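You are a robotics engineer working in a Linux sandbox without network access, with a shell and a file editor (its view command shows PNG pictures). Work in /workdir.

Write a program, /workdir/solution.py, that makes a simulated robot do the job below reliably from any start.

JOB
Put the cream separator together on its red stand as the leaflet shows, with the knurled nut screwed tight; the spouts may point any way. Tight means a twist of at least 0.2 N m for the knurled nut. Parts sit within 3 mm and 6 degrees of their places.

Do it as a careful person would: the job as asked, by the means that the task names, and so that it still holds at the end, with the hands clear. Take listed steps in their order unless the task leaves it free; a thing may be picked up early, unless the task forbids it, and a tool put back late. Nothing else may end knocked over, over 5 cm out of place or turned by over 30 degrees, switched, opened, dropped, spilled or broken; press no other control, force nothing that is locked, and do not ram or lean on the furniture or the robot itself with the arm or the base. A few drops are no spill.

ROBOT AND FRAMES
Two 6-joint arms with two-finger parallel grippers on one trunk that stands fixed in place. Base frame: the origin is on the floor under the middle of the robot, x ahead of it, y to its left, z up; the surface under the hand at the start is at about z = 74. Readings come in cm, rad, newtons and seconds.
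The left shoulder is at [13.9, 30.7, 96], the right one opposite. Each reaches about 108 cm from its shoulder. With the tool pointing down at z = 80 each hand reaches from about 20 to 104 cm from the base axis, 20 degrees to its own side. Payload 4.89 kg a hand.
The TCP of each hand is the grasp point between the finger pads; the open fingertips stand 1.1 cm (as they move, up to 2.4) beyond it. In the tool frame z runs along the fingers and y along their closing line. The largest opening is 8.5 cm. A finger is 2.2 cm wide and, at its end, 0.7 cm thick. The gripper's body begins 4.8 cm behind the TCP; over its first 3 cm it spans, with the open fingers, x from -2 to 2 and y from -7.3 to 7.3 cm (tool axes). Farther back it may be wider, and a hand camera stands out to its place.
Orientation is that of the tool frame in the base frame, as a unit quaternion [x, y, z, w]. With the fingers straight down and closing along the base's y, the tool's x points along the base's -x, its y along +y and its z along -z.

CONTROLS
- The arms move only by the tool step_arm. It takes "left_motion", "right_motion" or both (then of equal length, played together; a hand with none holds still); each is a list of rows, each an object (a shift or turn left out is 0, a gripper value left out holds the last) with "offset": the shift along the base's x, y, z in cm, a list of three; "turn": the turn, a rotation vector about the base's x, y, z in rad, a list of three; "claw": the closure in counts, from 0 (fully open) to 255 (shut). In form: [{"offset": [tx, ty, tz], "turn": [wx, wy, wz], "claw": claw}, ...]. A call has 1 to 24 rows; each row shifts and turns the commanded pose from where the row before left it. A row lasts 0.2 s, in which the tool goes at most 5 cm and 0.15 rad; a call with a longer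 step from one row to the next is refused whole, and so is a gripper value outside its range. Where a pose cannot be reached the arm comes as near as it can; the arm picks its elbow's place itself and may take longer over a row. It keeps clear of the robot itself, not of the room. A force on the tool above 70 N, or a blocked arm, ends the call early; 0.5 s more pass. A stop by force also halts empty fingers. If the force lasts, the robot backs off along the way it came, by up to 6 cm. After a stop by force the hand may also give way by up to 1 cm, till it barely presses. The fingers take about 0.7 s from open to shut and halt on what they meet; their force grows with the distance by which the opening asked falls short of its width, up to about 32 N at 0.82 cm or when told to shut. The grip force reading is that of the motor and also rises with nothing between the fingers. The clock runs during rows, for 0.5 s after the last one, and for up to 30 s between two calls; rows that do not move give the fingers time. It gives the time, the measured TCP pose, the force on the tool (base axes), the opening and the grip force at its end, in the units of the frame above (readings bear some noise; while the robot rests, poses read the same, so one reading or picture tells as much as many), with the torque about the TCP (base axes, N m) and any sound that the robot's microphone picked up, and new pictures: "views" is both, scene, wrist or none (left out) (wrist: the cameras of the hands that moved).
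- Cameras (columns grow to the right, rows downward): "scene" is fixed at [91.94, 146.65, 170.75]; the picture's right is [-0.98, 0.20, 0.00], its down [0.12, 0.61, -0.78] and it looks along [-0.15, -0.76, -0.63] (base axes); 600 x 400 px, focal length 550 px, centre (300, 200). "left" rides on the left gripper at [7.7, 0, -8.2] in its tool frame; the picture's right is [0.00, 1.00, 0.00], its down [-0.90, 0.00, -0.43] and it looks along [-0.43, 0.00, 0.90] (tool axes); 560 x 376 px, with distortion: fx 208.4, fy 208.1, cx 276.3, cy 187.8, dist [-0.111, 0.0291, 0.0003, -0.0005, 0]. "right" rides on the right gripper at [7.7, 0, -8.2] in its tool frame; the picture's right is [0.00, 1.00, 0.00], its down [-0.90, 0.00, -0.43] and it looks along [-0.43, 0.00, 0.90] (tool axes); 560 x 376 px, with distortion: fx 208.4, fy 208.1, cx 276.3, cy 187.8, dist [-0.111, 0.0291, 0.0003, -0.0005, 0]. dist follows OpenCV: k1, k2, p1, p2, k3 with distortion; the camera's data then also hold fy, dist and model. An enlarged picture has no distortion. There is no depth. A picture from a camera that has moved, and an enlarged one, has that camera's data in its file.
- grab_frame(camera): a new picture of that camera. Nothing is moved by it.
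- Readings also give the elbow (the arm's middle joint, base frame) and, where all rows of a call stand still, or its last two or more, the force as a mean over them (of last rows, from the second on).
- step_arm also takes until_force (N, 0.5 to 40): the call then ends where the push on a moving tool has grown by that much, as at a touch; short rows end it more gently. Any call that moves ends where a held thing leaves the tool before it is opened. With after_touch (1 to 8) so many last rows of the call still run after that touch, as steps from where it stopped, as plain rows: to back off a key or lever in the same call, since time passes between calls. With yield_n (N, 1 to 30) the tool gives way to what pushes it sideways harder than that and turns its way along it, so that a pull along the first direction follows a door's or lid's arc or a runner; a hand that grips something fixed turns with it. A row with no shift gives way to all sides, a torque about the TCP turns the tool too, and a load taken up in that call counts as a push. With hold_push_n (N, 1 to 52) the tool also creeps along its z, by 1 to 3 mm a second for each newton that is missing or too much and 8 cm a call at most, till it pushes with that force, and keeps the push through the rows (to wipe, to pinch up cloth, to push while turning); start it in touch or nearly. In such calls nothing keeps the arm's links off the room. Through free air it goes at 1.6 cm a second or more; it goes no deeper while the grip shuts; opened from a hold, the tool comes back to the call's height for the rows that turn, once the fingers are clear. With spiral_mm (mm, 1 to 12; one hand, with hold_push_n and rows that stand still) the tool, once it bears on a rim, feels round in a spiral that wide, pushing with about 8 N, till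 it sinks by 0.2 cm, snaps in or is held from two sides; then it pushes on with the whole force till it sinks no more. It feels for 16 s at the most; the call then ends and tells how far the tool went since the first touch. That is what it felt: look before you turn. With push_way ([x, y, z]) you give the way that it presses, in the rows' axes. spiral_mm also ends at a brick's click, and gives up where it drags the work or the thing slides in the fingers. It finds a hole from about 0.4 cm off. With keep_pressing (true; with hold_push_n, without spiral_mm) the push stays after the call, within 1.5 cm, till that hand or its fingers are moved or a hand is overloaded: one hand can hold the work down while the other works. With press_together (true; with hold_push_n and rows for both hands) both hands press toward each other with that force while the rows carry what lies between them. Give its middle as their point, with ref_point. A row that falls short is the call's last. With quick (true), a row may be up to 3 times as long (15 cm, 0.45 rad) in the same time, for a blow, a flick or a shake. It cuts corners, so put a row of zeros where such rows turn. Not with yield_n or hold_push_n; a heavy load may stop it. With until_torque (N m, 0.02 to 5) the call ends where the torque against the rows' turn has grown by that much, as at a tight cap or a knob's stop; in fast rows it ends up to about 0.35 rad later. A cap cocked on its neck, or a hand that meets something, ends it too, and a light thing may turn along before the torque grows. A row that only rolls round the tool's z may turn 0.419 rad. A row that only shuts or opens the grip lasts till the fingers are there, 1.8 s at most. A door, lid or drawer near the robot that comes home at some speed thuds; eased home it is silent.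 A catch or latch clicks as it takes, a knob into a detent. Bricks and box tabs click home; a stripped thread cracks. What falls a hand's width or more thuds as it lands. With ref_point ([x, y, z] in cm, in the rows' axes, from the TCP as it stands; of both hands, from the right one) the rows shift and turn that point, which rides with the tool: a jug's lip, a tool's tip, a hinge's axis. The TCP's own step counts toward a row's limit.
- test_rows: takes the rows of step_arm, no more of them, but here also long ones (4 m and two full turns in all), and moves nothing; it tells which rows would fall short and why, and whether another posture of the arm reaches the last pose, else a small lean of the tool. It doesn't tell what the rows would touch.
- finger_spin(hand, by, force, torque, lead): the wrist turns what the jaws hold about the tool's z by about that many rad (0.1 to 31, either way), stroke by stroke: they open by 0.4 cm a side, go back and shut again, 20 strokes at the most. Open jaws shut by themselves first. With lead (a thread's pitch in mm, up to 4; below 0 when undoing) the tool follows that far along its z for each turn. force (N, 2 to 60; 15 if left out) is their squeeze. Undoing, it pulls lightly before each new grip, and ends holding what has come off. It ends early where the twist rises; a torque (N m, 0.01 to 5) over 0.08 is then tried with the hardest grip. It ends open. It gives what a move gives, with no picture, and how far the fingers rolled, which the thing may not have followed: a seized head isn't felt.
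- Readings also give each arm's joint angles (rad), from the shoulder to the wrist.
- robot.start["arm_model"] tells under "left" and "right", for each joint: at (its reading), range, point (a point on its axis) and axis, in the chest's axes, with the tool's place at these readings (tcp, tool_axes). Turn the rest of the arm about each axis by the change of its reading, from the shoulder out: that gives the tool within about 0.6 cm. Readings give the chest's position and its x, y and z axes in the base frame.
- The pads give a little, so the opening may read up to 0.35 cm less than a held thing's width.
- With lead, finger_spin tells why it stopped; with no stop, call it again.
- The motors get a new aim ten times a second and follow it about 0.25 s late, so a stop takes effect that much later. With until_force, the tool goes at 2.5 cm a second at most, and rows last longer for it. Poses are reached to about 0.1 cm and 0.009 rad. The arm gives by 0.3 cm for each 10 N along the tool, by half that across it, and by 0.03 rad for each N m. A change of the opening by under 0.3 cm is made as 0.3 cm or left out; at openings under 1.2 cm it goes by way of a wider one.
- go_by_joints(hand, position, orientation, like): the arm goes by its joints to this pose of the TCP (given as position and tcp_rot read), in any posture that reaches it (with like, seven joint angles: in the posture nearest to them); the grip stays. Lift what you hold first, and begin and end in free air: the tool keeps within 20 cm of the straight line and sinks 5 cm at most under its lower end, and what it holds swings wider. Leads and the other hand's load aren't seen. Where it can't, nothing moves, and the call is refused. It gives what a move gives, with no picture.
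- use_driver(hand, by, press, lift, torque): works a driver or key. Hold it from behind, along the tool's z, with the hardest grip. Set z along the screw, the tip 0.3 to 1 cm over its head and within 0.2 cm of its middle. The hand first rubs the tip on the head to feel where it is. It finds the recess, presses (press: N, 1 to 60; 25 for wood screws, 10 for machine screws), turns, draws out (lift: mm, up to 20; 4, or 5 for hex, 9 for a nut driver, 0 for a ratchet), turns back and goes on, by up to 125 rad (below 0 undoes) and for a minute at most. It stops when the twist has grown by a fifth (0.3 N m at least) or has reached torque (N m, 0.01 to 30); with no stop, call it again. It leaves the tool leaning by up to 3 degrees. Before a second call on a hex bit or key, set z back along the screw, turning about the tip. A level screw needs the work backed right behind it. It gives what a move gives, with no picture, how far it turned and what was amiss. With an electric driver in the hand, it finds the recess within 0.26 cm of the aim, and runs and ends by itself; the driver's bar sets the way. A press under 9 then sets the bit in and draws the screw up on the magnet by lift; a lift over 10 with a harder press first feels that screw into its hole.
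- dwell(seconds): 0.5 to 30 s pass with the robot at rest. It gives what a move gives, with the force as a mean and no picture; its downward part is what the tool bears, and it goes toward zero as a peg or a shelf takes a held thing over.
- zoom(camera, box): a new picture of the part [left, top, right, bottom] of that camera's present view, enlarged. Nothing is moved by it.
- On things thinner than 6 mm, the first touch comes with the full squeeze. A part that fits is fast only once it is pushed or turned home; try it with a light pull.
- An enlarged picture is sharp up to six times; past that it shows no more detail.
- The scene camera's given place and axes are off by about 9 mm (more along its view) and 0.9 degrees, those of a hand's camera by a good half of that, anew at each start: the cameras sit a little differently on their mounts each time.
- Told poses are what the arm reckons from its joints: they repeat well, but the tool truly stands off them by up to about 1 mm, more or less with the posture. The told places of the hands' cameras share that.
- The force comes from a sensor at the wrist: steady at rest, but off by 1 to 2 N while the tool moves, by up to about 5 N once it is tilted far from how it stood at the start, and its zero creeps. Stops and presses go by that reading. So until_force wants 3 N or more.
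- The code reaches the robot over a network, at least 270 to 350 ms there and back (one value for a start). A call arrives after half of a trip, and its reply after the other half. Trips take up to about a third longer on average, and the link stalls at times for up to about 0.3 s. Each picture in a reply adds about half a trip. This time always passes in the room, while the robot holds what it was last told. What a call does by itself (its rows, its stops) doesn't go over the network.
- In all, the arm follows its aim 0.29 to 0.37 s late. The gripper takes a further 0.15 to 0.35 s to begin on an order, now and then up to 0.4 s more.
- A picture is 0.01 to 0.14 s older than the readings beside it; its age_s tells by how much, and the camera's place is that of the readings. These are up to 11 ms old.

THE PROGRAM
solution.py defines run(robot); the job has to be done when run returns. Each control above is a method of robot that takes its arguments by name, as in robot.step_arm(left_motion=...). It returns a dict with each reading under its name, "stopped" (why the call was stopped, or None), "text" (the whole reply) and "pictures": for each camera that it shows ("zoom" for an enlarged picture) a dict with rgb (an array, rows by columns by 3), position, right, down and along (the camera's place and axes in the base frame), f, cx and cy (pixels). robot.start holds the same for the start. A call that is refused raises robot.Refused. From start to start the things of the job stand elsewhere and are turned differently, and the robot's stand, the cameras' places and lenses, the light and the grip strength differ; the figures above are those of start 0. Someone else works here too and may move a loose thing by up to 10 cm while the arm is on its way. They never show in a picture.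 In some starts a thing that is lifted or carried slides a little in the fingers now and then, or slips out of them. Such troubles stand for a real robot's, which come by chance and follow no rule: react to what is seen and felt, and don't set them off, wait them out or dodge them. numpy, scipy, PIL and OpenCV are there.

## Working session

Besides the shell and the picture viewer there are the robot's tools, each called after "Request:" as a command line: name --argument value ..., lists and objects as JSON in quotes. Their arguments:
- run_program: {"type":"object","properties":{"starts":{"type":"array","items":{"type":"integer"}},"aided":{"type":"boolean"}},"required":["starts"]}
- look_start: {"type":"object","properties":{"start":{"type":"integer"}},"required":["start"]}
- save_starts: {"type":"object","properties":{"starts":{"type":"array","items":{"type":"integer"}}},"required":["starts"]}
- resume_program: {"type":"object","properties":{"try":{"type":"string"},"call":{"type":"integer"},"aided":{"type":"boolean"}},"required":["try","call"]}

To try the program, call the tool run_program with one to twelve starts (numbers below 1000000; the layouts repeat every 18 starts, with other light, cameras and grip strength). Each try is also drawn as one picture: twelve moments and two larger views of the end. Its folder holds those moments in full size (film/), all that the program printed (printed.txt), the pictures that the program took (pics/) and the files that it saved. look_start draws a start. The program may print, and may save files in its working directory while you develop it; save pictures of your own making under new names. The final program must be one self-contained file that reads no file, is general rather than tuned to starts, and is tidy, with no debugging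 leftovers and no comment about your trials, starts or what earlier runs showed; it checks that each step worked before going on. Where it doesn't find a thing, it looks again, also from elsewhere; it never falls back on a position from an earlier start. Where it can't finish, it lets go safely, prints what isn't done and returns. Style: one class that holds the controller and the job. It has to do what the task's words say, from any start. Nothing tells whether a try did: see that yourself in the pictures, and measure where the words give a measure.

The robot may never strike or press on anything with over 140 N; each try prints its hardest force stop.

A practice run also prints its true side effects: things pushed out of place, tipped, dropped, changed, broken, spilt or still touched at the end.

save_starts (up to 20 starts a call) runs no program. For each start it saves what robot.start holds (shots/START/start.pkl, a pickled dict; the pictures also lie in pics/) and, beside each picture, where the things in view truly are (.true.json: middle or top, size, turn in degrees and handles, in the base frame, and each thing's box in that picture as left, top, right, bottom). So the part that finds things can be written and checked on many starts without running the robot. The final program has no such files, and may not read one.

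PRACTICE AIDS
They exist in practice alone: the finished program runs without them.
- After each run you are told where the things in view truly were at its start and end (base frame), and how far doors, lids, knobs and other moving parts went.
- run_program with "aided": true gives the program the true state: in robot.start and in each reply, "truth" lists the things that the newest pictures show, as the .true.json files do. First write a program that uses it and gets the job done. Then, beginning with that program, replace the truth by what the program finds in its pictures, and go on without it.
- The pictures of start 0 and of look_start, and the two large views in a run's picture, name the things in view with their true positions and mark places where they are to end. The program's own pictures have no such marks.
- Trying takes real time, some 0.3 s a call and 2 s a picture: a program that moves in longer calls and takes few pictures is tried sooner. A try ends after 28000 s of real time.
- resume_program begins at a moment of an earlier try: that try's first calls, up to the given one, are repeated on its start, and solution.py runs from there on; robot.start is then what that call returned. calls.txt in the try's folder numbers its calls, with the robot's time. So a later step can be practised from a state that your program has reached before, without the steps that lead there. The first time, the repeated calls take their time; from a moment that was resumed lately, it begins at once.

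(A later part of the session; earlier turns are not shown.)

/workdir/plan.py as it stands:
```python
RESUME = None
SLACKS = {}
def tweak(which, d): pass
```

```bash
cd /workdir; cat src/c_motion.py; cat dev.py
```

```text
    # ------------------------------------------------------------------ the arms and what is in their way

    def shoulder(self, hand):
        return np.add(self.robot.start['arm_model'][hand]['point'][0], self.robot.start['chest position'])

    def arm(self, tools, hand, gap):
        """For tool frames: balls round the arm (the fingers' first), their radii, the slack in
        reach (below 0: out of reach) and the yaw that the joints' turns add up to."""
        base = self.shoulder(hand)
        side = np.sign(base[1])
        along = tools[:, :3, 2]
        head = tools[:, :3, 3] - 24.2 * along
        distance = norm(head[:, :2] - base[:2])
        heading = (np.arctan2(head[:, 1] - base[1], head[:, 0] - base[0]) +
                   side * np.arcsin(np.minimum(13.4 / distance, 1)))
        out, left = circle(1, 0, heading), circle(1, 0, heading + np.pi / 2)
        inward, link = -side * left, unit(np.cross(along, left))
        wrist = head - 10 * link
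        forward, upward = ((wrist - base) * out).sum(1), wrist[:, 2] - base[2]
        span = np.hypot(forward, upward)
        rise = np.arctan2(upward, forward) + np.arccos(np.clip((span ** 2 + 269.6) / (85 * span), -1, 1))
        elbow = base + 42.5 * (np.cos(rise)[:, None] * out + np.sin(rise)[:, None] * UP)
        roll = np.arctan2((np.cross(link, tools[:, :3, 0]) * along).sum(1), -(link * tools[:, :3, 0]).sum(1))
        slack = np.min([80.6 - span, forward - np.interp(upward, (0, 10), (20, 12)), 20 * (2.95 - np.abs(roll)),
                        40 * (.9 - np.abs((along * left).sum(1)))], 0)
        half, tip = gap / 2, fingertip(gap)
        own = [(0, way * y, z, r) for way in (1, -1) for y, z, r in (
            (half + .4, tip - 1.1, 1.2), (half + .7, tip - 3.3, 1.5), (half + 1.3, tip - 6.2, 2.2), (4.2, -8, 2.5))]
        own += [(0, 0, -10, 4), (8.2, 0, -9.3, 2.4), (-4.2, 0, -10.3, 2.8)]
        own += [(0, 0, z, 4.3) for z in (-14.5, -19, -23, -26)]
        own = np.array(own)
        joint = wrist - 12.7 * inward
        links = [(wrist + 5 * link, 4.3), (wrist - link, 4.3), (wrist - 6 * inward, 4.3),
                 (joint - 2 * inward, 4.2), (joint + 2 * inward, 4.2), (elbow, 6.2), (elbow + 13.8 * inward, 6.5)]
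        links += [(joint + share * (elbow - joint), 4.2) for share in np.arange(.12, .9, .125)]
        links += [(base + 13.8 * inward + share * (elbow - base), 5.8) for share in (.25, .5, .75)]
        balls = np.concatenate([carry(tools, own[:, :3]), np.stack([ball for ball, _ in links], 1)], 1)
        return balls, np.r_[own[:, 3], [radius for _, radius in links]], slack, heading + roll

    def poses_of(self, tools, hand):
        upright = tools[:, :3, :3] @ DOWN
        lean = swing(upright[:, :, 2])
        twist = spin(-lean) @ upright
        yaw = np.arctan2(twist[:, 1, 0], twist[:, 0, 0])
        lean = np.einsum('nij,nj->ni', spin(-yaw[:, None] * UP), lean)
        yaw += 2 * np.pi * np.round((self.arm(tools, hand, 0)[3] - yaw) / (2 * np.pi))
        return np.c_[tools[:, :3, 3], yaw, lean[:, :2]]

    def posts(self, near):
        """Upright cylinders (x, y, radius, top, may the fingers touch it) round all that stands about."""
        posts = [(70, 0, 999, self.table, bool(near))]
        posts += [(*post, any(norm(thing.pose[:2, 3] - post[:2]) < 2 for thing in near)) for post in self.holders]
        for thing in self.stack + self.waiting:
            x, y, foot = thing.pose[:3, 3]
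            touch = any(thing is other for other in near)
            outline = np.array(PARTS[thing.kind]['outline'])
            radius, height = extent(thing.kind)
            posts.append((x, y, radius, foot + outline[outline[:, 0] > .6 * radius, 1].max(), touch))
            posts.append((x, y, outline[outline[:, 0] <= .6 * radius, 0].max(initial=0) * .7, foot + height, touch))
            if 'pipe' in PARTS[thing.kind]:
                height, length = PARTS[thing.kind]['pipe']
                posts += [(x, y, .75, z + .9, False)
                          for x, y, z in carry(thing.pose, circle(np.linspace(6.4, length - .5, 4), height, 0))]
        if self.leaflet is None:
            posts.append((110, 0, 82, self.table + LEAFLET[2], False))
        else:
            beside = frame(self.stack[0].pose[:3, 3], self.leaflet[:3, :3])
            crank = [(x, 7.5, 0) for x in range(-2, 10, 2)] + [(8, 9.5, 0), (8, 11.5, 0)]
            posts += [(x, y, 1.4, self.table + 10.5, False) for x, y, _ in carry(beside, np.array(crank))]
            posts.append((*beside[:2, 3], 8.5, self.table + 1.5, False))
        return np.array(posts, float)

    @staticmethod
    def hull(kind):
        """Points round a part, in its frame."""
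        radius, height = extent(kind)
        angles = np.arange(16) * np.pi / 8
        points = [circle(radius, 0, angles), circle(radius, height, angles), np.zeros((1, 3))]
        if 'pipe' in PARTS[kind]:
            height, length = PARTS[kind]['pipe']
            points.append(circle(np.linspace(7, length + .5, 4), height - .7, 0))
        return np.vstack(points)

    def clearance(self, tools, hand, gap, load=None, near=()):
        """For each tool frame, the room round arm and load points; below 0 also when out of reach.

        Fingers and load may touch the things in near.
        """
        balls, radii, slack, _ = self.arm(tools, hand, gap)
        touching = np.arange(len(radii)) < 9
        if load is not None:
            balls = np.concatenate([balls, load], 1)
            radii, touching = np.r_[radii, np.zeros(load.shape[1])], np.r_[touching, np.ones(load.shape[1], bool)]
        posts = self.posts(near)
        beside = np.hypot(balls[..., :1] - posts[:, 0], balls[..., 1:2] - posts[:, 1]) - posts[:, 2]
        above = balls[..., 2:] - posts[:, 3]
        room = np.where((beside > 0) & (above > 0), np.hypot(beside, above), np.maximum(beside, above))
        room = np.where(touching[:, None] & (posts[:, 4] > 0), 99, room).min(2)
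        if self.leaflet is not None:
            half, back, high = LEAFLET
            x, y, z = np.moveaxis(carry(np.linalg.inv(self.leaflet), balls), -1, 0)
            front, top = (z * back - y * high) / np.hypot(back, high), z - high
            at_edge = (y < back) & ((y - back) * back + top * high > 0)
            across = np.where(at_edge, np.hypot(y - back, top), np.maximum(np.maximum(front, top), y - 38))
            past = np.abs(x) - half
            room = np.minimum(room, np.where((across > 0) & (past > 0), np.hypot(across, past),
                                             np.maximum(across, past)) - .5)
        other = self.helper if hand == self.hand else self.hand
        others, sizes, _, _ = self.arm(self.tool(other)[None], other, self.gap(other))
        squares = np.square(balls).sum(-1)[..., None] + np.square(others[0]).sum(-1) - 2 * balls @ others[0].T
        room = np.minimum(room, (np.sqrt(np.abs(squares)) - sizes).min(2))
        for goal in self.unreached:
            slack[norm(carry(tools, np.eye(3) * -12) - carry(goal, np.eye(3) * -12)).max(1) < 3] = -1
        return np.where(slack < 0, slack - 9, (room - radii).min(1))

    @staticmethod
    def between(corners, pace):
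        """Poses along straight stretches between these, at most this share of a full row apart."""
        poses = [corners[0][None]]
        for start, end in zip(corners, corners[1:]):
            step = end - start
            rows = max(norm(step[:3]) / 4.8, (abs(step[3]) + norm(step[4:])) / .146)
            poses.append(np.linspace(start, end, int(np.ceil(rows / pace - 1e-6)) + 1)[1:])
        return np.vstack(poses)

    def route(self, goal, hand, gap):
        """The corners of a short and clear way from where a hand is to a tool frame."""
        start, end = self.poses_of(np.stack([self.tool(hand), goal]), hand)
        load = carry(self.held.grip, self.hull(self.held.kind)) if self.held and hand == self.hand else None

        def room(poses):
            tools = tool_frames(poses)
            return self.clearance(tools, hand, gap, None if load is None else carry(tools, load))

        def lack(way):
            """How much room is wanting along a way; less is asked near ends that have little."""
            poses = self.between(way, .4)
            wanted = [free + .3 * norm(poses[:, :3] - pose[:3]) - .1 for free, pose in zip(ends, (start, end))]
            return np.maximum(np.minimum(3, np.minimum(*wanted)) - room(poses), 0)[1:]

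        ends = np.maximum(room(np.stack([start, end])), 0)
        if not lack([start, end]).any():
            return [start, end]
        aside = unit(np.cross(UP, end[:3] - start[:3]))
        levels = [min(start[2], end[2]) + 3] + [max(start[2], end[2]) + more for more in (0, 4, 9, 15, 22, 30)]
        ways = []
        for level, draw, bend in itertools.product(levels, (0, 7, 16), (0, 10, -10, 22, -22)):
            first, last = start.copy(), end.copy()
            for corner in (first, last):
                home = self.shoulder(hand)[:2] - corner[:2]
                corner[:2] += unit(home) * np.clip(norm(home) - 70, 0, draw)
                corner[2] = max(corner[2], level)
            ways.append(np.array([start, first, (first + last) / 2 + np.r_[bend * aside, 0, 0, 0], last, end]))
        ways.sort(key=lambda way: len(self.between(way, .25)) + .5 * way[:, 2].max())
        best, least = None, np.inf
        for count in range(len(ways) + 900):
            way = ways[count] if count < len(ways) else best + np.outer(
                np.eye(5)[self.random.integers(1, 4)],
                self.random.normal(size=6) * (5, 5, 5, .3, .1, .1) * self.random.choice([.3, 1, 2]))
            cost = norm(lack(way))
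            if cost < least:
                best, least = way, cost
            if least < (.3 if count > len(ways) else 1e-6):
                break
        if lack(best).max() > 2:
            raise RuntimeError('there is no clear way for the %s hand' % hand)
        return best

    # ------------------------------------------------------------------ moving

    def play(self, rows, hand=None, **options):
        """Plays rows, in as many calls as it takes. Returns why it was stopped, if it was."""
        for first in range(0, len(rows), 24):
            self.state = self.robot.step_arm(**{(hand or self.hand) + '_motion': rows[first:first + 24]}, **options)
            if self.state['stopped']:
                break
        return self.state['stopped']

    @staticmethod
    def counts(gap):
        return int(np.clip(round(255 * (1 - gap / 8.5)), 0, 255))

    def rows_along(self, corners, pace=1.):
        tools = tool_frames(self.between(corners, pace))
        turns = tools[1:, :3, :3] @ np.swapaxes(tools[:-1, :3, :3], 1, 2)
        return [{'offset': offset.tolist(), 'turn': Rotation.from_matrix(turn).as_rotvec().tolist()}
                for offset, turn in zip(np.diff(tools[:, :3, 3], axis=0), turns)]

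    def rows_to(self, goal, hand=None, pace=1.):
        hand = hand or self.hand
        return self.rows_along(self.poses_of(np.stack([self.tool(hand), goal]), hand), pace)

    @staticmethod
    def rows_by(shift, step):
        count = max(1, int(np.ceil(norm(shift) / step)))
        return [{'offset': (np.asarray(shift) / count).tolist()} for _ in range(count)]

    def travel(self, goal, hand=None, gap=None):
        """Goes through free air to a tool frame, setting empty fingers to this opening on the way."""
        hand = hand or self.hand
        for _ in range(3):
            rows = self.rows_along(self.route(goal, hand, max(gap or 0, self.gap(hand))), .7 if self.held else 1.)
            if gap is not None:
                rows = [{**(rows or [{}])[0], 'claw': self.counts(gap)}] + rows[1:] + [{}] * (4 - len(rows))
            stopped = self.play(rows, hand)
            self.check_hold()
            miss = np.linalg.inv(goal) @ self.tool(hand)
            if norm(miss[:3, 3]) < .5 and np.trace(miss[:3, :3]) > 2.998:
                return
            if stopped:
                self.play(self.rows_by(3 * UP, 1.5), hand)
        self.unreached.append(goal)
        raise RuntimeError('the %s hand did not get where it should' % hand)

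    def check_hold(self):
        """Raises when the part that should be in the fingers is gone."""
        if self.held and self.gap() < .4 * PARTS[self.held.kind]['grip'][3]:
            thing, self.held = self.held, None
            place = (self.tool() @ thing.grip)[:3, 3]
            back = (thing.pose[:3, 3] - place) * (1, 1, 0)
            self.lost_at[thing.kind] = place + unit(back) * min(norm(back) / 2, 5)
            raise RuntimeError('the %s slipped from the fingers' % thing.kind)

    def strain(self, room):
        """The cost of having only so much room."""
        return np.where(room < .3, 999 - room, 2 * np.square(np.maximum(3.5 - room, 0)))

    def aim_at(self, point, distance):
        """Takes the camera to where it sees a point from about this far, clear of the shut fingers."""
        home = point[:2] - self.shoulder(self.hand)[:2]
        turns, tilts, factors = np.array(list(itertools.product((0, .6, -.6, 1.3, -1.3), np.arange(5) * .2,
                                                                (1, 1.25, 1.6)))).T
        poses = np.c_[np.tile(point, (len(turns), 1)), np.arctan2(home[1], home[0]) + turns, 0 * tilts, -tilts]
        tools = tool_frames(poses) @ frame(np.outer(factors * distance, (.23, 0, -1)) - (5.8, 0, 0))
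        costs = np.abs(turns) + 5 * tilts + 4 * factors + self.strain(self.clearance(tools, self.hand, 0))
        self.travel(tools[np.argmin(costs)], gap=0)

    def look_at(self, point, distance=34.):
        """A wide and an enlarged view of the table round a point."""
        self.aim_at(point, distance)
        rows, columns = self.robot.start['pictures'][self.hand]['rgb'].shape[:2]
        return [self.wide_view(), self.zoom([.2 * columns, .08 * rows, .8 * columns, .68 * rows])]

    # ------------------------------------------------------------------ grips

    @staticmethod
    def grips(radius, low, high, width, tilts, flare=0.):
        """Tool frames in a part's frame that pinch it, tilted about the closing line; and those tilts."""
        pad = np.array(list(itertools.product(np.linspace(-1.1, 1.1, 12), [0],
                                              fingertip(width) - np.linspace(0, 2.4, 13))))
        found = []
        for tilt, side in itertools.product(tilts, (1, -1) if radius else (1,)):
            axes = spin([0, -tilt, 0]) @ DOWN
            x, _, z = (pad @ axes.T).T
            middle = x[z <= z.min() + high - low].mean()
            wall = frame([0, side * radius, low], spin([-side * flare, 0, 0]))
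            found.append((wall @ frame([-middle, 0, -z.min()], axes), tilt))
        return [np.array(column) for column in zip(*found)]

    @staticmethod
    def pinch_of(kind, grips):
        """For tool frames in a part's frame: frames in the middle of the pinch, with y along the closing line."""
        radius, low, high, _, _ = PARTS[kind]['grip']
        across = unit(grips[:, :3, 1] * (1, 1, 0))
        side = np.sign((across * grips[:, :3, 3]).sum(1, keepdims=True))
        return frame(radius * side * across + UP * (low + high) / 2) @ turned(np.arctan2(-across[:, 0], across[:, 1]))

    def seat_of(self, kind):
        """The frame of the place where the next part belongs."""
        guide = next(thing for thing in self.stack if thing.kind == PARTS[kind]['onto'])
        height = PARTS[kind]['seat'] + DISC_PITCH * sum(thing.kind == kind for thing in self.stack)
        place = carry(guide.pose, UP[None] * extent(guide.kind)[1] * .8)[0, :2]
        if extent(kind)[0] > 5:     # the wide parts have play, which must not add up
            place = (place + self.stack[0].pose[:2, 3]) / 2
        return frame([*place, self.table + height])

    def over_stand(self, pose):
        return norm(pose[:2, 3] - self.stack[0].pose[:2, 3]) < 4

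    def top_at(self, pose):
        """How high the stack or the holder at a part's place reaches."""
        tops = [top for x, y, _, top in self.holders if np.hypot(x - pose[0, 3], y - pose[1, 3]) < 2]
        if self.over_stand(pose):
            tops += [thing.pose[2, 3] + extent(thing.kind)[1] for thing in self.stack]
        return max(tops + [pose[2, 3] + .5])

    def clear_of(self, pose):
        """The shift that lifts a part from this place, clear of what it sits on."""
        return UP * (self.top_at(pose) + 2.5 - pose[2, 3])

    def rise_over(self, kind, pose):
        """The shift that lifts the fingers from their grip on a part, to look at it from clear above."""
        top = max(extent(kind)[1], self.top_at(pose) - pose[2, 3] if self.over_stand(pose) else 0)
        return UP * (top - PARTS[kind]['grip'][1] + (5.5 if 'disc' in kind else 4))

    def at_rest(self, kind, pose):
        """Whether a part stands upright and as high as it does while it waits for its turn."""
        return abs(pose[2, 3] - self.table - PARTS[kind]['rest']) < .3 and pose[2, 2] > np.cos(.08)

    def ways_to_take(self, thing):
        """Tool frames in a waiting part's frame, by tilt and by turn; their tilts; and the room they have."""
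        kind, pose = thing.kind, thing.pose
        radius, low, high, width, opening = PARTS[kind]['grip']
        flare = PARTS[kind].get('flare', 0)
        if pose[2, 2] < .6:
            tilts = (-.6, -.8, -1, -1.2, .6, .8, 1, 1.2)
        elif kind == 'rubber ring':
            tilts = (-.8, .8)
        else:
            tilts = (0, -.2, -.4, -.6, -.8, .2, .4) + ((-.95, .6, .8) if radius else ())
        grips, tilts = self.grips(radius, low, high, width, tilts, flare)
        level = np.arctan2(pose[2, 1], pose[2, 0]) if pose[2, 2] < np.cos(.05) else 0
        tools = pose @ (turned(TURNS + level)[None] @ grips[:, None]).reshape(-1, 4, 4)
        if not self.at_rest(kind, pose):
            tips = carry(tools, np.array([(side, 0, fingertip(width)) for side in (1.1, -1.1)]))[..., 2].min(1)
            tools[:, 2, 3] += np.maximum(lowest(kind, pose) + .05 - tips, 0)
        near = [thing] + (self.stack if self.over_stand(pose) else [])
        room = np.minimum(self.clearance(tools, self.hand, opening, near=near),
                          self.clearance(frame(self.rise_over(kind, pose)) @ tools, self.hand, opening))
        room[np.abs(np.abs(tools[:, 2, 1]) - flare) > .08] = -9
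        return np.linalg.inv(pose) @ tools, tilts, room.reshape(len(tilts), -1)

    def plan_grip(self, thing):
        """The tool frame, in the part's frame, that suits both taking it and setting it down at its goal."""
        kind, hand, near = thing.kind, self.hand, self.stack + [thing]
        radius, _, _, width, opening = PARTS[kind]['grip']
        grips, tilts, room = self.ways_to_take(thing)
        takes, gives, over = thing.pose @ grips, thing.goal @ grips, frame(self.clear_of(thing.goal))
        load = np.tile(carry(over @ thing.goal, self.hull(kind)[:33]), (len(gives), 1, 1))
        take_costs = self.strain(room)
        give_costs = self.strain(np.minimum(self.clearance(gives, hand, opening, near=near),
                                            self.clearance(over @ gives, hand, width, load, near))).reshape(room.shape)
        if kind == 'rubber ring' and self.at_rest(kind, thing.pose):
            rest = min((holder[:2] for holder in self.holders), key=lambda place: norm(thing.pose[:2, 3] - place))
            walls = (thing.pose @ self.pinch_of(kind, grips))[:, :2, 3]
            take_costs += 12 * np.square((walls - rest) @ thing.pose[:2, 1]).reshape(room.shape)
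        take_yaws, give_yaws = (self.poses_of(tools, hand)[:, 3].reshape(room.shape) for tools in (takes, gives))
        now = self.poses_of(self.tool()[None], hand)[0, 3]
        leaning = np.where(tilts > 0, 30, 14) * np.abs(tilts) + (0 if radius else 30) * (tilts != 0)
        take_costs += 1.5 * np.abs(take_yaws - now) + leaning[:, None]
        total = take_costs + (give_costs[:, None] + 2 * np.abs(give_yaws[:, None] - take_yaws[..., None])).min(2)
        if total.min() > 900:
            raise RuntimeError('the %s is out of reach' % kind)
        return grips[np.argmin(total + self.random.uniform(0, .5, room.shape))]

    def plan_seating(self, turns):
        """The tool frame that holds the part upright at its goal, turned by the best of these angles."""
        thing = self.held
        now = self.tool() @ thing.grip
        parts = frame(thing.goal[:3, 3]) @ turned(turns) @ frame([0, 0, 0], spin(-swing(now[:3, 2])) @ now[:3, :3])
        tools = parts @ np.linalg.inv(thing.grip)
        room = np.minimum(*(self.clearance(lift @ tools, self.hand, PARTS[thing.kind]['grip'][4],
                                           carry(lift @ parts, self.hull(thing.kind)), self.stack + [thing])
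                            for lift in (np.eye(4), frame(self.clear_of(thing.goal)))))
        yaws = self.poses_of(np.concatenate([self.tool()[None], tools]), self.hand)[:, 3]
        return tools[np.argmin(self.strain(room) + 2 * np.abs(yaws[1:] - yaws[0]))]


# ===== development wrapper (not part of the final program) =====
import pickle, time, traceback, os
np.set_printoptions(precision=2, suppress=True, linewidth=200)
exec(open('/workdir/plan.py').read())
LOG = open('log.txt', 'w')
class Counted:
    def __init__(s, robot): s.r = robot; s.start = robot.start; s.Refused = robot.Refused; s.n = 0; s.truth = None
    def __getattr__(s, name):
        def call(**k):
            s.n += 1; r = getattr(s.r, name)(**k)
            if r.get('truth'): s.truth = r['truth']
            return r
        return call
class Dev(Assembler):
    quiet = False; bestq = 0; drops = {}; fallen = []; go_on = False
    def say(s, *a): print(f"{s.robot.n:3d} {s.state['time_s']:5.0f}", *a, file=LOG, flush=True)
    def true(s, kind, p):
        T = [t for t in s.robot.truth or [] if t['name'] == kind]
        if not T: return ''
        t = min(T, key=lambda t: np.hypot(t['centre'][0] - p[0], t['centre'][1] - p[1]) + abs(t['foot_top_z'][0] - p[2]))
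        a = np.radians(t['yaw']); c = np.array(t['centre'][:2]) - ((t['size'][0] - 11.15) / 2 * np.array([np.cos(a), np.sin(a)]) if 'spout' in kind else 0)
        return f"TRUE {c} {t['foot_top_z']} tilt {t['tilt']} yaw {t['yaw']}"
    def view_of(s, picture, camera):
        v = super().view_of(picture, camera); v.n = s.robot.n; return v
    def fit(s, kind, pose, views, spread, axes=None, others=(), tries=2500):
        P, q = super().fit(kind, pose, views, spread, axes, others, tries)
        if s.quiet: s.bestq = max(s.bestq, q)
        elif tries > 100:
            d = P[:3, 3] - pose[:3, 3]
            s.say('   fit', kind, f'q{q:.2f}', P[:3, 3], 'd', d, 'tilt', np.degrees(swing(P[:3, 2])[:2]).round(1), s.true(kind, P[:3, 3]))
            s.fits.append(dict(n=s.robot.n, kind=kind, pose=pose, P=P, q=q, spread=spread, axes=axes, others=others, cal=s.mount_error, tool=s.tool(), gap=s.gap(),
                               views=[{k: v for k, v in vars(w).items() if k != 'fields'} for w in views]))
            v = views[0]; im = v.rgb[:, :, ::-1].copy()
            for u in s.project(v, carry(P, s.contour(kind, P, v, others)[0])): cv2.circle(im, (int(round(u[0])), int(round(u[1]))), 1, (0, 255, 0), -1)
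            cv2.imwrite(f"f{s.robot.n:03d}_{kind.replace(' ', '')[:9]}.png", im)
        return P, q
    def play(s, rows, hand=None, **o):
        h = hand or s.hand; r = super().play(rows, hand, **o)
        if r or o or (rows and 'claw' in rows[0] and len(rows) == 1):
            s.say('   play', h[0], len(rows), *[f'{k[6:]}={v}' for k, v in o.items()], s.tool(h)[:3, 3], 'F', *s.state[h + '_wrist_force'], 'T', *s.state[h + '_torque'], 'gap', s.gap(h), '| STOP ' + r[11:55] if r else '')
        for line in s.state.get('text', '').split('\n') if rows else []:
            if 'sound' in line.lower() or 'heard' in line.lower() or 'short' in line.lower(): s.say('   text', line[:200])
        return r
    def recognise(s, views, fallen=False):
        n = len(s.waiting); super().recognise(views, fallen)
        s.say('recognise', '|'.join(f'{t.kind[:8]} {t.pose[0,3]:.1f},{t.pose[1,3]:.1f}' for t in s.waiting[n:]), 'MISSING', s.missing())
        s.seen.append([{k: v for k, v in vars(w).items() if k != 'fields'} for w in views])
    def calibrate(s, views):
        r = super().calibrate(views); s.say('calibrate', r, s.stack[0].pose[:3, 3], s.mount_error * [1, 1, 1, 57, 57, 57]); return r
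    def with_heading(s, kind, pose, views):
        P = super().with_heading(kind, pose, views)
        if 'pipe' in PARTS[kind] or 'ring' in kind: s.say('   heading', kind, round(np.degrees(np.arctan2(P[1, 0], P[0, 0]))), s.true(kind, P[:3, 3])[-9:])
        return P
    def shows_rubber(s, view, pose):
        s.say('   redness', s.colours(view, carry(pose, circle(3.57, .3, np.arange(12) * np.pi / 6)), s.bodies()[1:2])[:, 0], 'steel', s.colours(view, carry(pose, circle(2.6, .6, np.arange(6) * np.pi / 3)), s.bodies()[1:2])[:, 0])
        return super().shows_rubber(view, pose)
    def find_leaflet(s, views):
        r = super().find_leaflet(views); s.say('leaflet', round(r, 2), s.leaflet[:2, 3], np.degrees(np.arctan2(*s.leaflet[1::-1, 0])).round(1)); return r
    def plan_grip(s, thing):
        g = super().plan_grip(thing); s.say('  grip', thing.kind, s.poses_of((thing.pose @ g)[None], s.hand)[0]); return g
    def lower(s, d, f, slow=1.3):
        r = super().lower(d, f, slow)
        if s.held: s.say('  lowered', r, 'foot over table %.2f' % ((s.tool() @ s.held.grip)[2, 3] - s.table), 'seat %.2f' % (s.held.goal[2, 3] - s.table))
        return r
    def drag(s, sp, p): s.say('  DRAG', sp.pose[:3, 3], s.poses_of(p[None], s.hand)[0], s.pipe_pinch(sp, sp.pose)[1]); super().drag(sp, p); s.say('  dragged', sp.pose[:3, 3])
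    def swing_pipe(s, sp): s.say('  SWING'); s.save('swing'); super().swing_pipe(sp); s.say('  swung', sp.pose[:3, 3], round(np.degrees(np.arctan2(*sp.pose[1::-1, 0]))))
    def plan_sweep(s, sp, pts):
        w = super().plan_sweep(sp, pts); s.say('  sweep', None if w is None else (s.room_without(sp, w, 1.8), w[0, :3, 2], w[-1, :3, 2])); return w
    def inspect(s, thing, lifted=0.):
        r = super().inspect(thing, lifted); s.say('  inspect', thing.kind, r, 'miss', thing.pose[:3, 3] - s.seat_of(thing.kind)[:3, 3]); return r
    def save(s, name):
        pickle.dump({k: v for k, v in vars(s).items() if k not in ('robot', 'state', 'sections', 'fits', 'seen') and not callable(v)}, open(f'state{s.robot.n + s.base:03d}_{name}.pkl', 'wb'))
    def spot_fallen(s, kind, around, views):
        t = time.time(); n = len(s.waiting); s.save('fallen'); s.fallen.append((s.robot.n, kind, around, [{k: v for k, v in vars(w).items() if k != 'fields'} for w in views], s.robot.truth))
        s.quiet = True; super().spot_fallen(kind, around, views); s.quiet = False
        P = s.waiting[-1].pose if len(s.waiting) > n else None
        s.say('FALLEN', kind, around, None if P is None else (carry(P, UP[None] * extent(kind)[1] / 2)[0], 'low %.2f tilt %.0f' % (lowest(kind, P), np.degrees(np.arccos(P[2, 2])))), 'best q %.2f' % s.bestq, '%.0f s' % (time.time() - t), s.true(kind, around)); s.bestq = 0
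    def travel(s, goal, hand=None, gap=None):
        if s.held and s.drops.get(s.held.kind) and not hasattr(s.held, 'safe'):
            k = s.held.kind; row = s.drops[k].pop(0)
            if row is not None:
                rows = s.rows_along(s.route(goal, s.hand, s.gap()), .7)[:row + 4]; rows[min(row, len(rows) - 1)]['claw'] = s.counts(PARTS[k]['grip'][3] + .9)
                s.play(rows); s.play(s.rows_by(2 * UP, 1)); s.play([{'claw': 255}]); s.say('DROP', k, row, s.tool()[:3, 3]); s.check_hold()
            s.held.safe = True
        return super().travel(goal, hand, gap)
    def add(s, kind):
        if s.skip: s.skip -= 1; return
        global SLACK
        if s.only is not None:
            if kind not in s.only: return
            s.only.remove(kind)
        s.say('ADD', kind); s.save(kind.replace(' ', '')); SLACK = SLACKS.get(kind, .22)
        try: super().add(kind)
        except LookupError as e:
            if not s.go_on: raise
            s.say('GIVEUP', e); s.lost_at.clear(); s.empty_places.clear(); s.held = None; s.gone.append(kind); s.waiting = [t for t in s.waiting if t.kind != kind or s.at_rest(kind, t.pose)]
    def tighten(s):
        if s.stack[-1].kind != 'knurled nut' or s.no_tighten: return
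        s.say('TIGHTEN'); s.save('tighten'); super().tighten()
    def missing(s):
        kinds = list(FULL)
        for k in [t.kind for t in s.stack[1:] + s.waiting] + s.gone:
            if k in kinds: kinds.remove(k)
        return kinds
    def survey(s):
        if not RESUME: return super().survey()
        vars(s).update({k: v for k, v in pickle.load(open(RESUME, 'rb')).items() if k not in ('skip', 'no_tighten', 'base', 'only')})
        s.skip = len(s.stack) - 1; s.base = int(os.path.basename(RESUME)[5:8]); s.no_tighten = 'tighten' not in RESUME and 'knurled nut' in [t.kind for t in s.stack]
FULL = list(ORDER)
_print = print
def run(robot):
    global print
    which = None
    for n in map(int, os.listdir('/workdir/shots')):
        if np.allclose(pickle.load(open(f'/workdir/shots/{n}/start.pkl', 'rb'))['pictures']['scene']['position'], robot.start['pictures'].get('scene', {}).get('position', 0), atol=.02): which = n
    d = Dev(Counted(robot)); d.fits = []; d.seen = []; d.skip = 0; d.base = 0; d.no_tighten = False; d.only = None; d.gone = []
    tweak(which, d)
    def both(*a, **k):
        _print(*a, **k)
        if 'file' not in k: d.say('PRINT', *a)
    print = both
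    try: d.run()
    except Exception: d.say(traceback.format_exc())
    d.save('end'); d.say('END')
    pickle.dump(d.fallen, open('fallen.pkl', 'wb')); pickle.dump(d.fits, open('fits.pkl', 'wb')); pickle.dump(d.seen, open('seen.pkl', 'wb'))
    _print(' ' * 1500)
```

```bash
cd /workdir; cat src/d_job.py
```

```text
    # ------------------------------------------------------------------ getting to know the table

    def survey(self):
        """Finds the stand, the leaflet and the parts, and measures how the hand camera sits."""
        start = [self.view_of(picture, camera) for camera, picture in self.robot.start['pictures'].items()]
        foot, _ = self.spot_stand(start)
        self.hand, self.helper = sorted(('left', 'right'), key=lambda hand: norm(self.shoulder(hand) - foot))
        self.park(self.helper)
        out = unit((foot - self.shoulder(self.hand)) * (1, 1, 0))
        views = []
        for ahead, aside in ((-14, 0), (10, 0), (0, 25), (0, -25), (-35, 0)):
            views += self.look_at(foot + ahead * out + aside * np.cross(UP, out))
            place, redness = self.spot_stand(views[::2])
            if len(views) >= 4 and redness > .8:
                break
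        else:
            raise RuntimeError('the red stand is nowhere to be seen')
        self.stack = [SimpleNamespace(kind='stand', pose=frame(place))]
        self.find_leaflet(start + views[::2])
        views += self.look_at(carry(self.leaflet, np.array([[-30., -14, 0]]))[0])
        self.measure_stand()
        for point in ((36, -24, 0), (36, 0, 0)):
            views += self.look_at(carry(self.leaflet, np.array([point], float))[0])
        self.find_leaflet(views[::2])
        self.recognise(views)
        for point in ((-38, 4, 0), (45, 12, 0), (0, -32, 0), (-35, -30, 0), (50, -30, 0)):
            if self.missing():
                views += self.look_at(carry(self.leaflet, np.array([point], float))[0])
                self.recognise(views[-6:])
        self.holders = [(*thing.pose[:2, 3], PARTS[thing.kind]['holder'][0], self.table + PARTS[thing.kind]['holder'][1])
                        for thing in self.waiting if 'holder' in PARTS[thing.kind]]

    def park(self, hand):
        """Takes a hand out of the way, to its own side."""
        shoulder = self.shoulder(hand)
        self.travel(frame(shoulder + (42, 7 * np.sign(shoulder[1]), 19), DOWN), hand)

    def measure_stand(self):
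        """Looks at the stand from near and far and from several sides, to calibrate the camera on it."""
        views = []
        for attempt in range(2):
            stand = self.stack[0].pose
            out = unit(stand[:2, 3] - self.shoulder(self.hand)[:2])
            heading = np.arctan2(out[1], out[0])
            for height, turn, aside in ((33, .4, 12), (19, 1.4, 0), (14.5, 0, 0), (19, -1.4, 0)):
                yaw = heading + turn + .3 * attempt
                point = stand[:3, 3] + circle(aside, height, yaw + np.pi / 2)
                self.travel(tool_frames(np.r_[point, yaw, 0, 0]), gap=8.5)
                views.append(self.close_view('stand', stand, 1.5))
            if self.calibrate(views):
                return
            self.mount_error, self.table = np.zeros(6), TABLE
            self.stack[0].pose = frame(self.spot_stand(views + self.look_at(stand[:3, 3]))[0])
        raise RuntimeError('the stand could not be measured')

    def search(self, kind):
        """The nearest waiting part of a kind. If one is missing, looks where it was lost, then everywhere."""
        around = np.r_[self.lost_at.get(kind, self.stack[0].pose[:3, 3])[:2], self.table]
        places = [(36, -24, 0), (36, 2, 0), (5, -28, 0), (-28, -22, 0), (-35, 0, 0)]
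        views = []
        for point in (around, around + (-5, 6, 0), around + (-5, -6, 0), *carry(self.leaflet, np.array(places, float))):
            if kind in self.missing():
                views += self.look_at(point, 22 if len(views) < 6 else 27)
                self.recognise(views[-4:], fallen=True)
            if kind in self.missing() and len(views) == 6:
                self.spot_fallen(kind, around, views[1::2])
        known = [thing for thing in self.waiting if thing.kind == kind]
        if not known:
            raise LookupError('the %s is nowhere to be seen' % kind)
        return min(known, key=lambda thing: norm(thing.pose[:2, 3] - self.stack[0].pose[:2, 3]) -
                   99 * (not self.at_rest(kind, thing.pose)))

    # ------------------------------------------------------------------ taking a part

    def forget(self, thing):
        self.waiting = [other for other in self.waiting if other is not thing]

    def locate(self, thing, views, spread):
        """Measures a waiting part anew and tells how far from its known place it is."""
        kind, before = thing.kind, thing.pose
        pose, quality = self.fit(kind, before, views, (spread, spread, .03, 0, 0, 0))
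        if quality < .6 or not self.at_rest(kind, before):
            askew, better = self.fit(kind, before, views, (spread, spread, .4, .12, .12, 0), tries=9000)
            if better > max(quality + .05, .55):
                pose, quality = askew, better
        if quality < .4 or not self.over_stand(before) and self.tint_match(kind, pose, views) < .05:
            self.forget(thing)
            if not self.empty_places:
                self.lost_at[kind] = before[:3, 3]
            self.empty_places.append(before[:3, 3])
            raise RuntimeError('the %s is not where it was' % kind)
        thing.pose = pose
        return norm(pose[:3, 3] - before[:3, 3]) + 8 * norm(pose[:3, 2] - before[:3, 2])

    def take(self, thing):
        """Looks at a waiting part from just above, pinches it and lifts it clear."""
        kind = thing.kind
        width, opening = PARTS[kind]['grip'][3:]
        for _ in range(3):
            if 'pipe' in PARTS[kind]:
                self.bring_near(thing)
            grip, rise = self.plan_grip(thing), self.rise_over(kind, thing.pose)
            self.travel(frame(rise) @ thing.pose @ grip, gap=opening)
            if self.locate(thing, [self.close_view(kind, thing.pose, 1.5)], .5) < 1:
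                break
        pose = thing.pose
        goal = pose @ grip
        self.play(self.rows_to(frame(rise) @ goal, pace=.5))
        if self.play(self.rows_by(goal[:3, 3] - self.tool()[:3, 3], 1.5), until_force=8):
            if self.tool()[2, 3] > goal[2, 3] + .25:
                self.play(self.rows_by(rise, 3))
                raise RuntimeError('the fingers met something over the %s' % kind)
        back = np.linalg.inv(self.tool())
        pinch = pose @ self.pinch_of(kind, grip[None])[0]
        self.play([{'claw': 255}])
        if not .5 * width - .1 < self.gap() < width + .45:
            self.release(opening, rise)
            raise RuntimeError('the fingers did not close on the %s' % kind)
        self.forget(thing)
        thing.grip, thing.pinch, self.held = back @ pose, back @ pinch, thing
        self.play(self.rows_by(self.clear_of(pose), 1.5))
        self.check_hold()

    def release(self, opening, shift, hand=None):
        if (hand or self.hand) == self.hand:
            self.held = None
        self.play([{'claw': self.counts(opening)}, {}] + self.rows_by(shift, 2.5), hand)

    # ------------------------------------------------------------------ a spout that stands too far off

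    def bring_near(self, spout):
        """Looks at a spout, and moves it by its pipe for as long as the fingers can't get at its wall."""
        for _ in range(5):
            views = self.look_at(spout.pose[:3, 3] + 3 * UP, 22)
            self.locate(spout, views, 1)
            spout.pose = self.with_heading(spout.kind, spout.pose, views)
            if self.over_stand(spout.pose) or self.ways_to_take(spout)[2].max() > 1:
                return
            pinch, room = self.pipe_pinch(spout, spout.pose)
            if room > 1.2:
                self.drag(spout, pinch)
            else:
                self.swing_pipe(spout)

    def room_without(self, thing, tools, gap, **options):
        """The room at tool frames, were this waiting part not there."""
        waiting = self.waiting
        self.forget(thing)
        room = self.clearance(tools, self.hand, gap, **options)
        self.waiting = waiting
        return room

    def pipe_pinch(self, spout, pose):
        """The roomiest tool frame that pinches the end of a spout's pipe at this place, and its room."""
        height, length = PARTS[spout.kind]['pipe']
        angles = np.array(list(itertools.product(np.arange(-1.1, 1.11, .07), np.arange(-.3, .91, .07), (0, np.pi))))
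        tools = pose @ frame([length - 1.4, 0, height], Rotation.from_euler('XYZ', angles).as_matrix() @ DOWN)
        tools = tools @ frame([0, 0, -1.1])
        room = np.minimum(self.room_without(spout, tools, 4.5), self.room_without(spout, tools @ frame([0, 0, -4]), 4.5))
        return tools[np.argmax(room)], room.max()

    def drag(self, spout, pinch):
        """Pulls a spout by its pipe over the table, to where its wall can be pinched."""
        start = spout.pose
        shifts = circle(np.array([6., 8, 10, 12, 14])[:, None], 0, TURNS).reshape(-1, 3)
        costs = 0
        for share in (.4, .7, 1):
            moves = frame(share * shifts)
            room = self.room_without(spout, moves @ pinch, 4.5, near=[spout],
                                     load=carry(moves @ start, self.hull(spout.kind)))
            costs = np.maximum(costs, self.strain(room))
        for index in np.flatnonzero(costs < 900):
            spout.pose = frame(shifts[index]) @ start
            costs[index] += 2 * np.square(max(4 - self.ways_to_take(spout)[2].max(), 0))
        spout.pose, shift = start, shifts[np.argmin(costs)]
        if costs.min() > 900:
            raise RuntimeError('there is no room to pull the %s nearer' % spout.kind)
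        back = -4 * pinch[:3, 2]
        self.travel(frame(back) @ pinch, gap=4.5)
        self.play(self.rows_by(-back, 1), until_force=8)
        self.play([{'claw': 255}])
        if self.gap() > .6:
            before = self.tool()[:3, 3]
            self.play(self.rows_by(shift, 1), until_force=15)
            spout.pose = frame((self.tool()[:3, 3] - before) * (1, 1, 0)) @ start
        self.release(4.5, back)

    def swing_pipe(self, spout):
        """Turns a spout's pipe into reach by pushing it with the tap plug, and puts the plug back."""
        height, length = PARTS[spout.kind]['pipe']

        def swung(angle):
            """A spout that is pushed at its pipe turns about a point behind its middle."""
            return spout.pose @ frame([-3, 0, 0]) @ turned(angle) @ frame([3, 0, 0])

        angle = max((.4, .6, .8, 1, 1.3, -.4, -.6, -.8, -1, -1.3),
                    key=lambda angle: self.pipe_pinch(spout, swung(angle))[1] - .5 * abs(angle))
        points = carry(swung(np.linspace(-.21 * np.sign(angle), angle - .12 * np.sign(angle), 5)),
                       np.array([[length - 1.8, 0, height]]))[:, 0]
        plug = self.search('tap plug')
        plug.goal = plug.pose
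        self.take(plug)
        plug.goal = plug.pose
        way = self.plan_sweep(spout, [points[0] + 3.2 * UP, *points, points[-1] + 3.2 * UP])
        if way is not None:
            self.travel(way[0])
            if not self.play(self.rows_along(self.poses_of(way[:-1], self.hand), .15), until_force=9):
                spout.pose = swung(angle)
            self.play(self.rows_by(3.2 * UP, 1.5))
        self.seat()
        self.waiting.append(plug)
        if way is None:
            raise LookupError('the %s is out of reach' % spout.kind)

    def plan_sweep(self, spout, points):
        """Tool frames that lead the held plug's lower end through these points, if there is room."""
        leans = np.array(list(itertools.product(np.arange(-.72, .73, .04), np.arange(-.72, .73, .04), [0])))
        leans = leans[norm(leans) < .7]
        best, least = None, 900
        for turn in TURNS[::4]:
            tools = [frame(point, spin(leans)) @ turned(turn) @ frame(-.9 * UP) @ np.linalg.inv(self.held.grip)
                     for point in points]
            costs = [self.strain(self.room_without(spout, choices, 1.8)) for choices in tools]
            changes = 300 * np.square(leans[:, None] - leans).sum(-1)
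            for index in range(len(points) - 2, -1, -1):
                costs[index] += (changes + costs[index + 1]).min(1)
            picks = [np.argmin(costs[0])]
            for cost in costs[1:]:
                picks.append(np.argmin(changes[picks[-1]] + cost))
            if costs[0].min() < least:
                best, least = np.array([choices[pick] for choices, pick in zip(tools, picks)]), costs[0].min()
        return best

    # ------------------------------------------------------------------ fitting a part

    def bodies(self):
        return [(thing.kind, thing.pose) for thing in self.stack]

    def measure_held(self):
        """Measures how the part sits in the fingers and, where it shows, the part that is to guide it."""
        thing, tool = self.held, self.tool()
        pose = tool @ thing.grip
        view = self.close_view(thing.kind, pose, 1.5)
        sag = 0 if PARTS[thing.kind]['grip'][0] == 0 else .04 if thing.kind == 'rubber ring' else .08
        spread = np.array((.25, .06 + 1.5 * sag, .1 + sag, .015 + sag, .05, .02))
        pinch = tool @ thing.pinch
        pose, quality = self.fit(thing.kind, pose, [view], spread, pinch)
        if quality < .5:
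            pose, quality = max((pose, quality), self.fit(thing.kind, tool @ thing.grip, [view, self.wide_view()],
                                                          3 * spread, pinch, tries=9000), key=lambda fit: fit[1])
        self.check_hold()
        if quality > .3:
            thing.grip = np.linalg.inv(tool) @ pose

    def lower(self, distance, force, slow=1.3):
        """Lowers the hand, the last stretch slowly, till it meets this force. Tells whether it did."""
        slow = min(distance, slow)
        rows = self.rows_by(-UP * (distance - slow), 1.5) + self.rows_by(-UP * slow, max(.14, slow / 18))
        stopped = self.play(rows, until_force=force)
        self.check_hold()
        return bool(stopped)

    def height_left(self):
        """How high the held part is over its goal."""
        return (self.tool() @ self.held.grip)[2, 3] - self.held.goal[2, 3]

    def enter_tube(self):
        """Pushes the held plug into the tank's tube, feeling for the tube if the plug stands on its rim."""
        self.lower(self.height_left() + .5, 12, 2.5)
        if self.height_left() > 1.4:
            self.play([{}] * 4, hold_push_n=12, spiral_mm=3, push_way=[0, 0, -1])
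        self.measure_held()
        return self.height_left() < 1.45

    def set_down(self):
        """Lowers the held part from over its goal. Tells whether it gets there."""
        kind, seat = self.held.kind, self.held.goal
        if kind == 'tap plug' and self.over_stand(seat):
            return self.enter_tube()
        short = self.release_height(kind, seat)
        touched = self.lower(self.height_left() - short + (0 if short else .5), 5)
        return not touched or self.height_left() < max(short + SLACK, 1.1 if kind == 'knurled nut' else .5)

    def release_height(self, kind, seat):
        """How high over its seat a part is let go, where the hand can't follow it all the way down."""
        if kind == 'skimming disc':
            stem = self.stack[1].pose[2, 3] + extent('bowl bottom')[1]
            return max(.45, stem - 4.5 - (self.tool()[2, 3] - (self.tool() @ self.held.grip)[2, 3]) - seat[2, 3])
        return PARTS[kind].get('drop', 0)

    def seat(self):
        """Carries the held part over its goal, lowers it there and lets go."""
        thing = self.held
        kind, seat, over = thing.kind, thing.goal, self.clear_of(thing.goal)
        self.travel(frame(over) @ self.plan_seating(TURNS))
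        for nudge in ((0, 0), (0, 0), (.12, 0), (-.06, .1), (-.06, -.1), (.2, .15), (-.2, .15), (0, -.25)):
            self.measure_held()
            goal = frame(over + (*nudge, 0)) @ self.plan_seating(np.zeros(1))
            for _ in range(2):
                if norm((self.tool() @ thing.grip - goal @ thing.grip)[:2, 2:] @ [[0, 5], [1, 1]]).max() > .04:
                    self.play(self.rows_to(goal, pace=.4))
            if self.set_down():
                break
            self.play(self.rows_by(over - UP * self.height_left(), 2))
            self.check_hold()
        else:
            raise RuntimeError('the %s does not go down onto its seat' % kind)
        thing.pose = self.tool() @ thing.grip @ frame(-UP * self.release_height(kind, seat))
        top = max(self.top_at(seat), thing.pose[2, 3] + extent(kind)[1])
        self.release(PARTS[kind]['grip'][4], UP * max(5, top + 5.4 - self.tool()[2, 3]))

    def inspect(self, thing, lifted=0.):
        """Measures a part on the stand and tells whether it sits in its place, or so much higher."""
        kind, others = thing.kind, self.bodies()[1:2]
        expected = frame(self.seat_of(kind)[:3, 3] + UP * lifted, spin(-swing(thing.pose[:3, 2])) @ thing.pose[:3, :3])
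        for again in (True,) if kind == 'rubber ring' else (False, True):
            if again:
                self.aim_at(expected[:3, 3] + UP * extent(kind)[1], 13)
            view = self.close_view(kind, expected, 1.5)
            thing.pose, quality = self.fit(kind, expected, [view], (.12, .12, .15, .02, .02, 0), others=others)
            if again and quality < .6:
                pose, better = self.fit(kind, expected @ frame(UP), [view], (.5, .5, 1.5, .12, .12, 0),
                                        others=others, tries=9000)
                if better > quality + .1:
                    thing.pose, quality = pose, better
            miss = thing.pose[:3, 3] - expected[:3, 3]
            if (quality > (.35 if again else .6) and max(norm(miss[:2]), abs(miss[2])) < SLACK and
                    thing.pose[2, 2] > np.cos(.07) and (kind != 'rubber ring' or self.shows_rubber(view, expected))):
                return True
        return False

    def shows_rubber(self, view, pose):
        """Whether the ring's red shows all round this place, whose steel has edges much like the ring's."""
        points = carry(pose, circle(*TINTS['rubber ring'][:2], np.arange(36) * np.pi / 18))
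        redness = self.colours(view, points, self.bodies()[1:2])[:, 0]
        return np.sum(redness > .5) > .85 * np.isfinite(redness).sum()

    def add(self, kind):
        """Fits the next part, trying again when it has been moved, is lost or sits badly."""
        thing = None
        for _ in range(7):
            try:
                if self.held is None:
                    if not any(thing is other for other in self.waiting):
                        thing = self.search(kind)
                    thing.goal = self.seat_of(kind)
                    self.take(thing)
                self.seat()
                if kind == 'tap plug':
                    self.press_home(thing)
                if kind == 'tap plug' or self.inspect(thing, .85 if kind == 'knurled nut' else 0):
                    self.stack.append(thing)
                    self.empty_places.clear()
                    return
                self.waiting.append(thing)
            except RuntimeError as trouble:
                print('Trying again:', trouble)
        raise LookupError('the %s could not be fitted' % kind)

    def press_home(self, plug):
        """Presses the plug home with the shut fingertips, after setting it upright if it leans.

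        It is never lifted again, for it would take the tank along.
        """
        seat, height = self.seat_of(plug.kind), extent(plug.kind)[1]
        for attempt in range(4):
            top = carry(plug.pose, height * UP[None])[0]
            over = frame(top + 5 * UP) @ turned(TURNS) @ frame(np.zeros(3), DOWN)
            yaws = self.poses_of(np.concatenate([self.tool()[None], over]), self.hand)[:, 3]
            room = self.clearance(frame(-5 * UP) @ over, self.hand, 4)
            over = over[np.argmin(self.strain(room) + np.abs(yaws[1:] - yaws[0]))]
            lean = (seat[:3, 3] - top) * (1, 1, 0)
            if attempt and norm(lean) > .25:
                self.travel(over, gap=4)
                self.play(self.rows_by(-4.7 * UP, 1), until_force=8)
                self.play([{'claw': 255}])
                self.play(self.rows_by(lean, .1))
                self.release(4, 5 * UP)
                over = frame(lean) @ over
            self.travel(over, gap=0)
            self.lower(5 - fingertip(0) + top[2] - seat[2, 3] - height + 1.8, 38, 4)
            self.play(self.rows_by(5 * UP, 1.5))
            if self.inspect(plug):
                return
        raise LookupError('the plug does not sit upright in the tank')

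    # ------------------------------------------------------------------ the nut

    def hold_hood(self, turning):
        """The other hand takes the hood from the side and presses it down, so that the bowl can't turn."""
        hood = frame(next(thing for thing in self.stack if thing.kind == 'bowl hood').pose[:3, 3])
        grips, tilts = self.grips(0, 1, 3.7, 7.2, (1, 1.1, 1.15, 1.2, 1.25, 1.3, 1.35))
        tools = (hood @ turned(np.arange(72) * np.pi / 36)[None] @ grips[:, None]).reshape(-1, 4, 4)
        back = frame([0, 0, -7])
        room = np.minimum(self.clearance(tools, self.helper, 8.5, near=self.stack),
                          self.clearance(tools @ back, self.helper, 8.5, near=self.stack))
        balls, radii, _, _ = self.arm(tools, self.helper, 7.2)
        sweep, sizes, _, _ = self.arm(turning, self.hand, 4.2)
        apart = norm(balls[:, :15, None, None] - sweep[:, :11]) - radii[:15, None, None] - sizes[:11]
        costs = self.strain(room) + 25 * (apart.min((1, 3)) < .9).mean(1) + 3 * np.repeat(tilts, 72)
        if costs.min() > 900:
            raise LookupError('the other hand can not reach the hood')
        goal = tools[np.argmin(costs)]
        self.travel(goal @ back, self.helper, 8.5)
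        if self.play(self.rows_by(goal[:3, 3] - self.tool(self.helper)[:3, 3], 1), self.helper, until_force=10):
            if norm(goal[:3, 3] - self.tool(self.helper)[:3, 3]) > 1:
                raise RuntimeError('the other hand met something on its way to the hood')
        self.play([{'claw': 255}], self.helper)
        if abs(self.gap(self.helper) - 7.1) > .5:
            raise RuntimeError('the other hand did not close on the hood')
        self.play(self.rows_by(-.8 * UP, .2), self.helper)

    def roll_rows(self, angle, step):
        count = max(1, int(np.ceil(abs(angle) / step)))
        return [{'turn': (self.tool()[:3, 2] * angle / count).tolist()} for _ in range(count)]

    def screw_down(self, nut, tools):
        """Turns the nut stroke by stroke till it takes the twist asked for. Tells whether it does."""
        poses = self.poses_of(tools, self.hand)
        order = np.argsort(poses[:, 3])
        free = np.r_[False, self.clearance(tools[order], self.hand, 4.2, near=self.stack + [nut]) > .8, False]
        first, last = max(np.flatnonzero(np.diff(free)).reshape(-1, 2), key=np.ptp, default=(0, 0))
        if last - first < 4:
            raise RuntimeError('there is no room to turn the nut')
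        begin, stroke = tools[order[last - 1]], poses[order[last - 1], 3] - poses[order[first], 3]
        self.travel(frame(5 * UP) @ begin, gap=4.4)
        self.play(self.rows_by(begin[:3, 3] + .1 * UP - self.tool()[:3, 3], 1.5), until_force=8)
        snug = False
        for count in range(int(80 / stroke) + 2):
            idle = self.state[self.hand + '_torque'][2]
            self.play([{'claw': 255}])
            if abs(self.gap() - 2.95) > .4:
                raise RuntimeError('the fingers did not close on the nut')
            if count == 0:
                self.play(self.rows_by(-.2 * UP, .1))
            if snug and self.twist_home(min(stroke, 1.8), idle):
                return True
            yaw = self.poses_of(self.tool()[None], self.hand)[0, 3]
            snug = bool(self.play(self.roll_rows(yaw - poses[order[first], 3], .3), until_torque=.15))
            yaw = self.poses_of(self.tool()[None], self.hand)[0, 3]
            self.play([{'claw': self.counts(4.2)}] + self.roll_rows(yaw - poses[order[last - 1], 3], .41))
        return False

    def twist_home(self, angle, idle):
        """Turns on in small steps, by this angle at most, till the wrist at rest bears the twist asked for."""
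        for _ in range(int(angle / .12)):
            self.play(self.roll_rows(.12, .06))
            if self.state[self.hand + '_torque'][2] - idle > TIGHT:
                return True
        return False

    def tighten(self):
        """Screws the nut tight while the other hand keeps the bowl from turning."""
        nut = self.stack.pop()
        grip = self.grips(0, .35, 1.2, 2.95, (0,))[0][0]
        turning = self.seat_of(nut.kind) @ turned(np.arange(48) * np.pi / 24) @ grip
        for _ in range(3):
            tight = False
            try:
                self.hold_hood(turning)
                tight = self.screw_down(nut, turning)
            except RuntimeError as trouble:
                print('Trying again:', trouble)
            self.release(5, 6 * UP)
            if norm(self.tool(self.helper)[:2, 3] - nut.pose[:2, 3]) < 8:
                self.release(8.5, -8 * self.tool(self.helper)[:3, 2], self.helper)
            if self.inspect(nut) and tight:
                self.stack.append(nut)
                self.park(self.helper)
                return
        raise LookupError('the nut could not be screwed tight')

    # ------------------------------------------------------------------ the job

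    def stand_back(self):
        """Puts down what is still held, where it was taken, and takes both hands clear."""
        if self.held:
            self.held.goal = self.held.pose
            with suppress(RuntimeError, self.robot.Refused):
                self.seat()
        with suppress(RuntimeError, self.robot.Refused):
            if self.held:
                self.lower(self.tool()[2, 3] - self.table, 5)
                self.release(PARTS[self.held.kind]['grip'][4], 10 * UP)
        for hand in (self.hand, self.helper):
            with suppress(RuntimeError, self.robot.Refused):
                self.park(hand)

    def run(self):
        try:
            self.survey()
            for kind in ORDER:
                self.add(kind)
                if kind == 'knurled nut':
                    self.tighten()
            print('The separator is put together.')
        except (LookupError, RuntimeError, self.robot.Refused) as trouble:
            print('Not finished: %s. Not fitted: %s.' % (trouble, ', '.join(ORDER[max(len(self.stack) - 1, 0):])))
        self.stand_back()


def run(robot):
    Assembler(robot).run()
```

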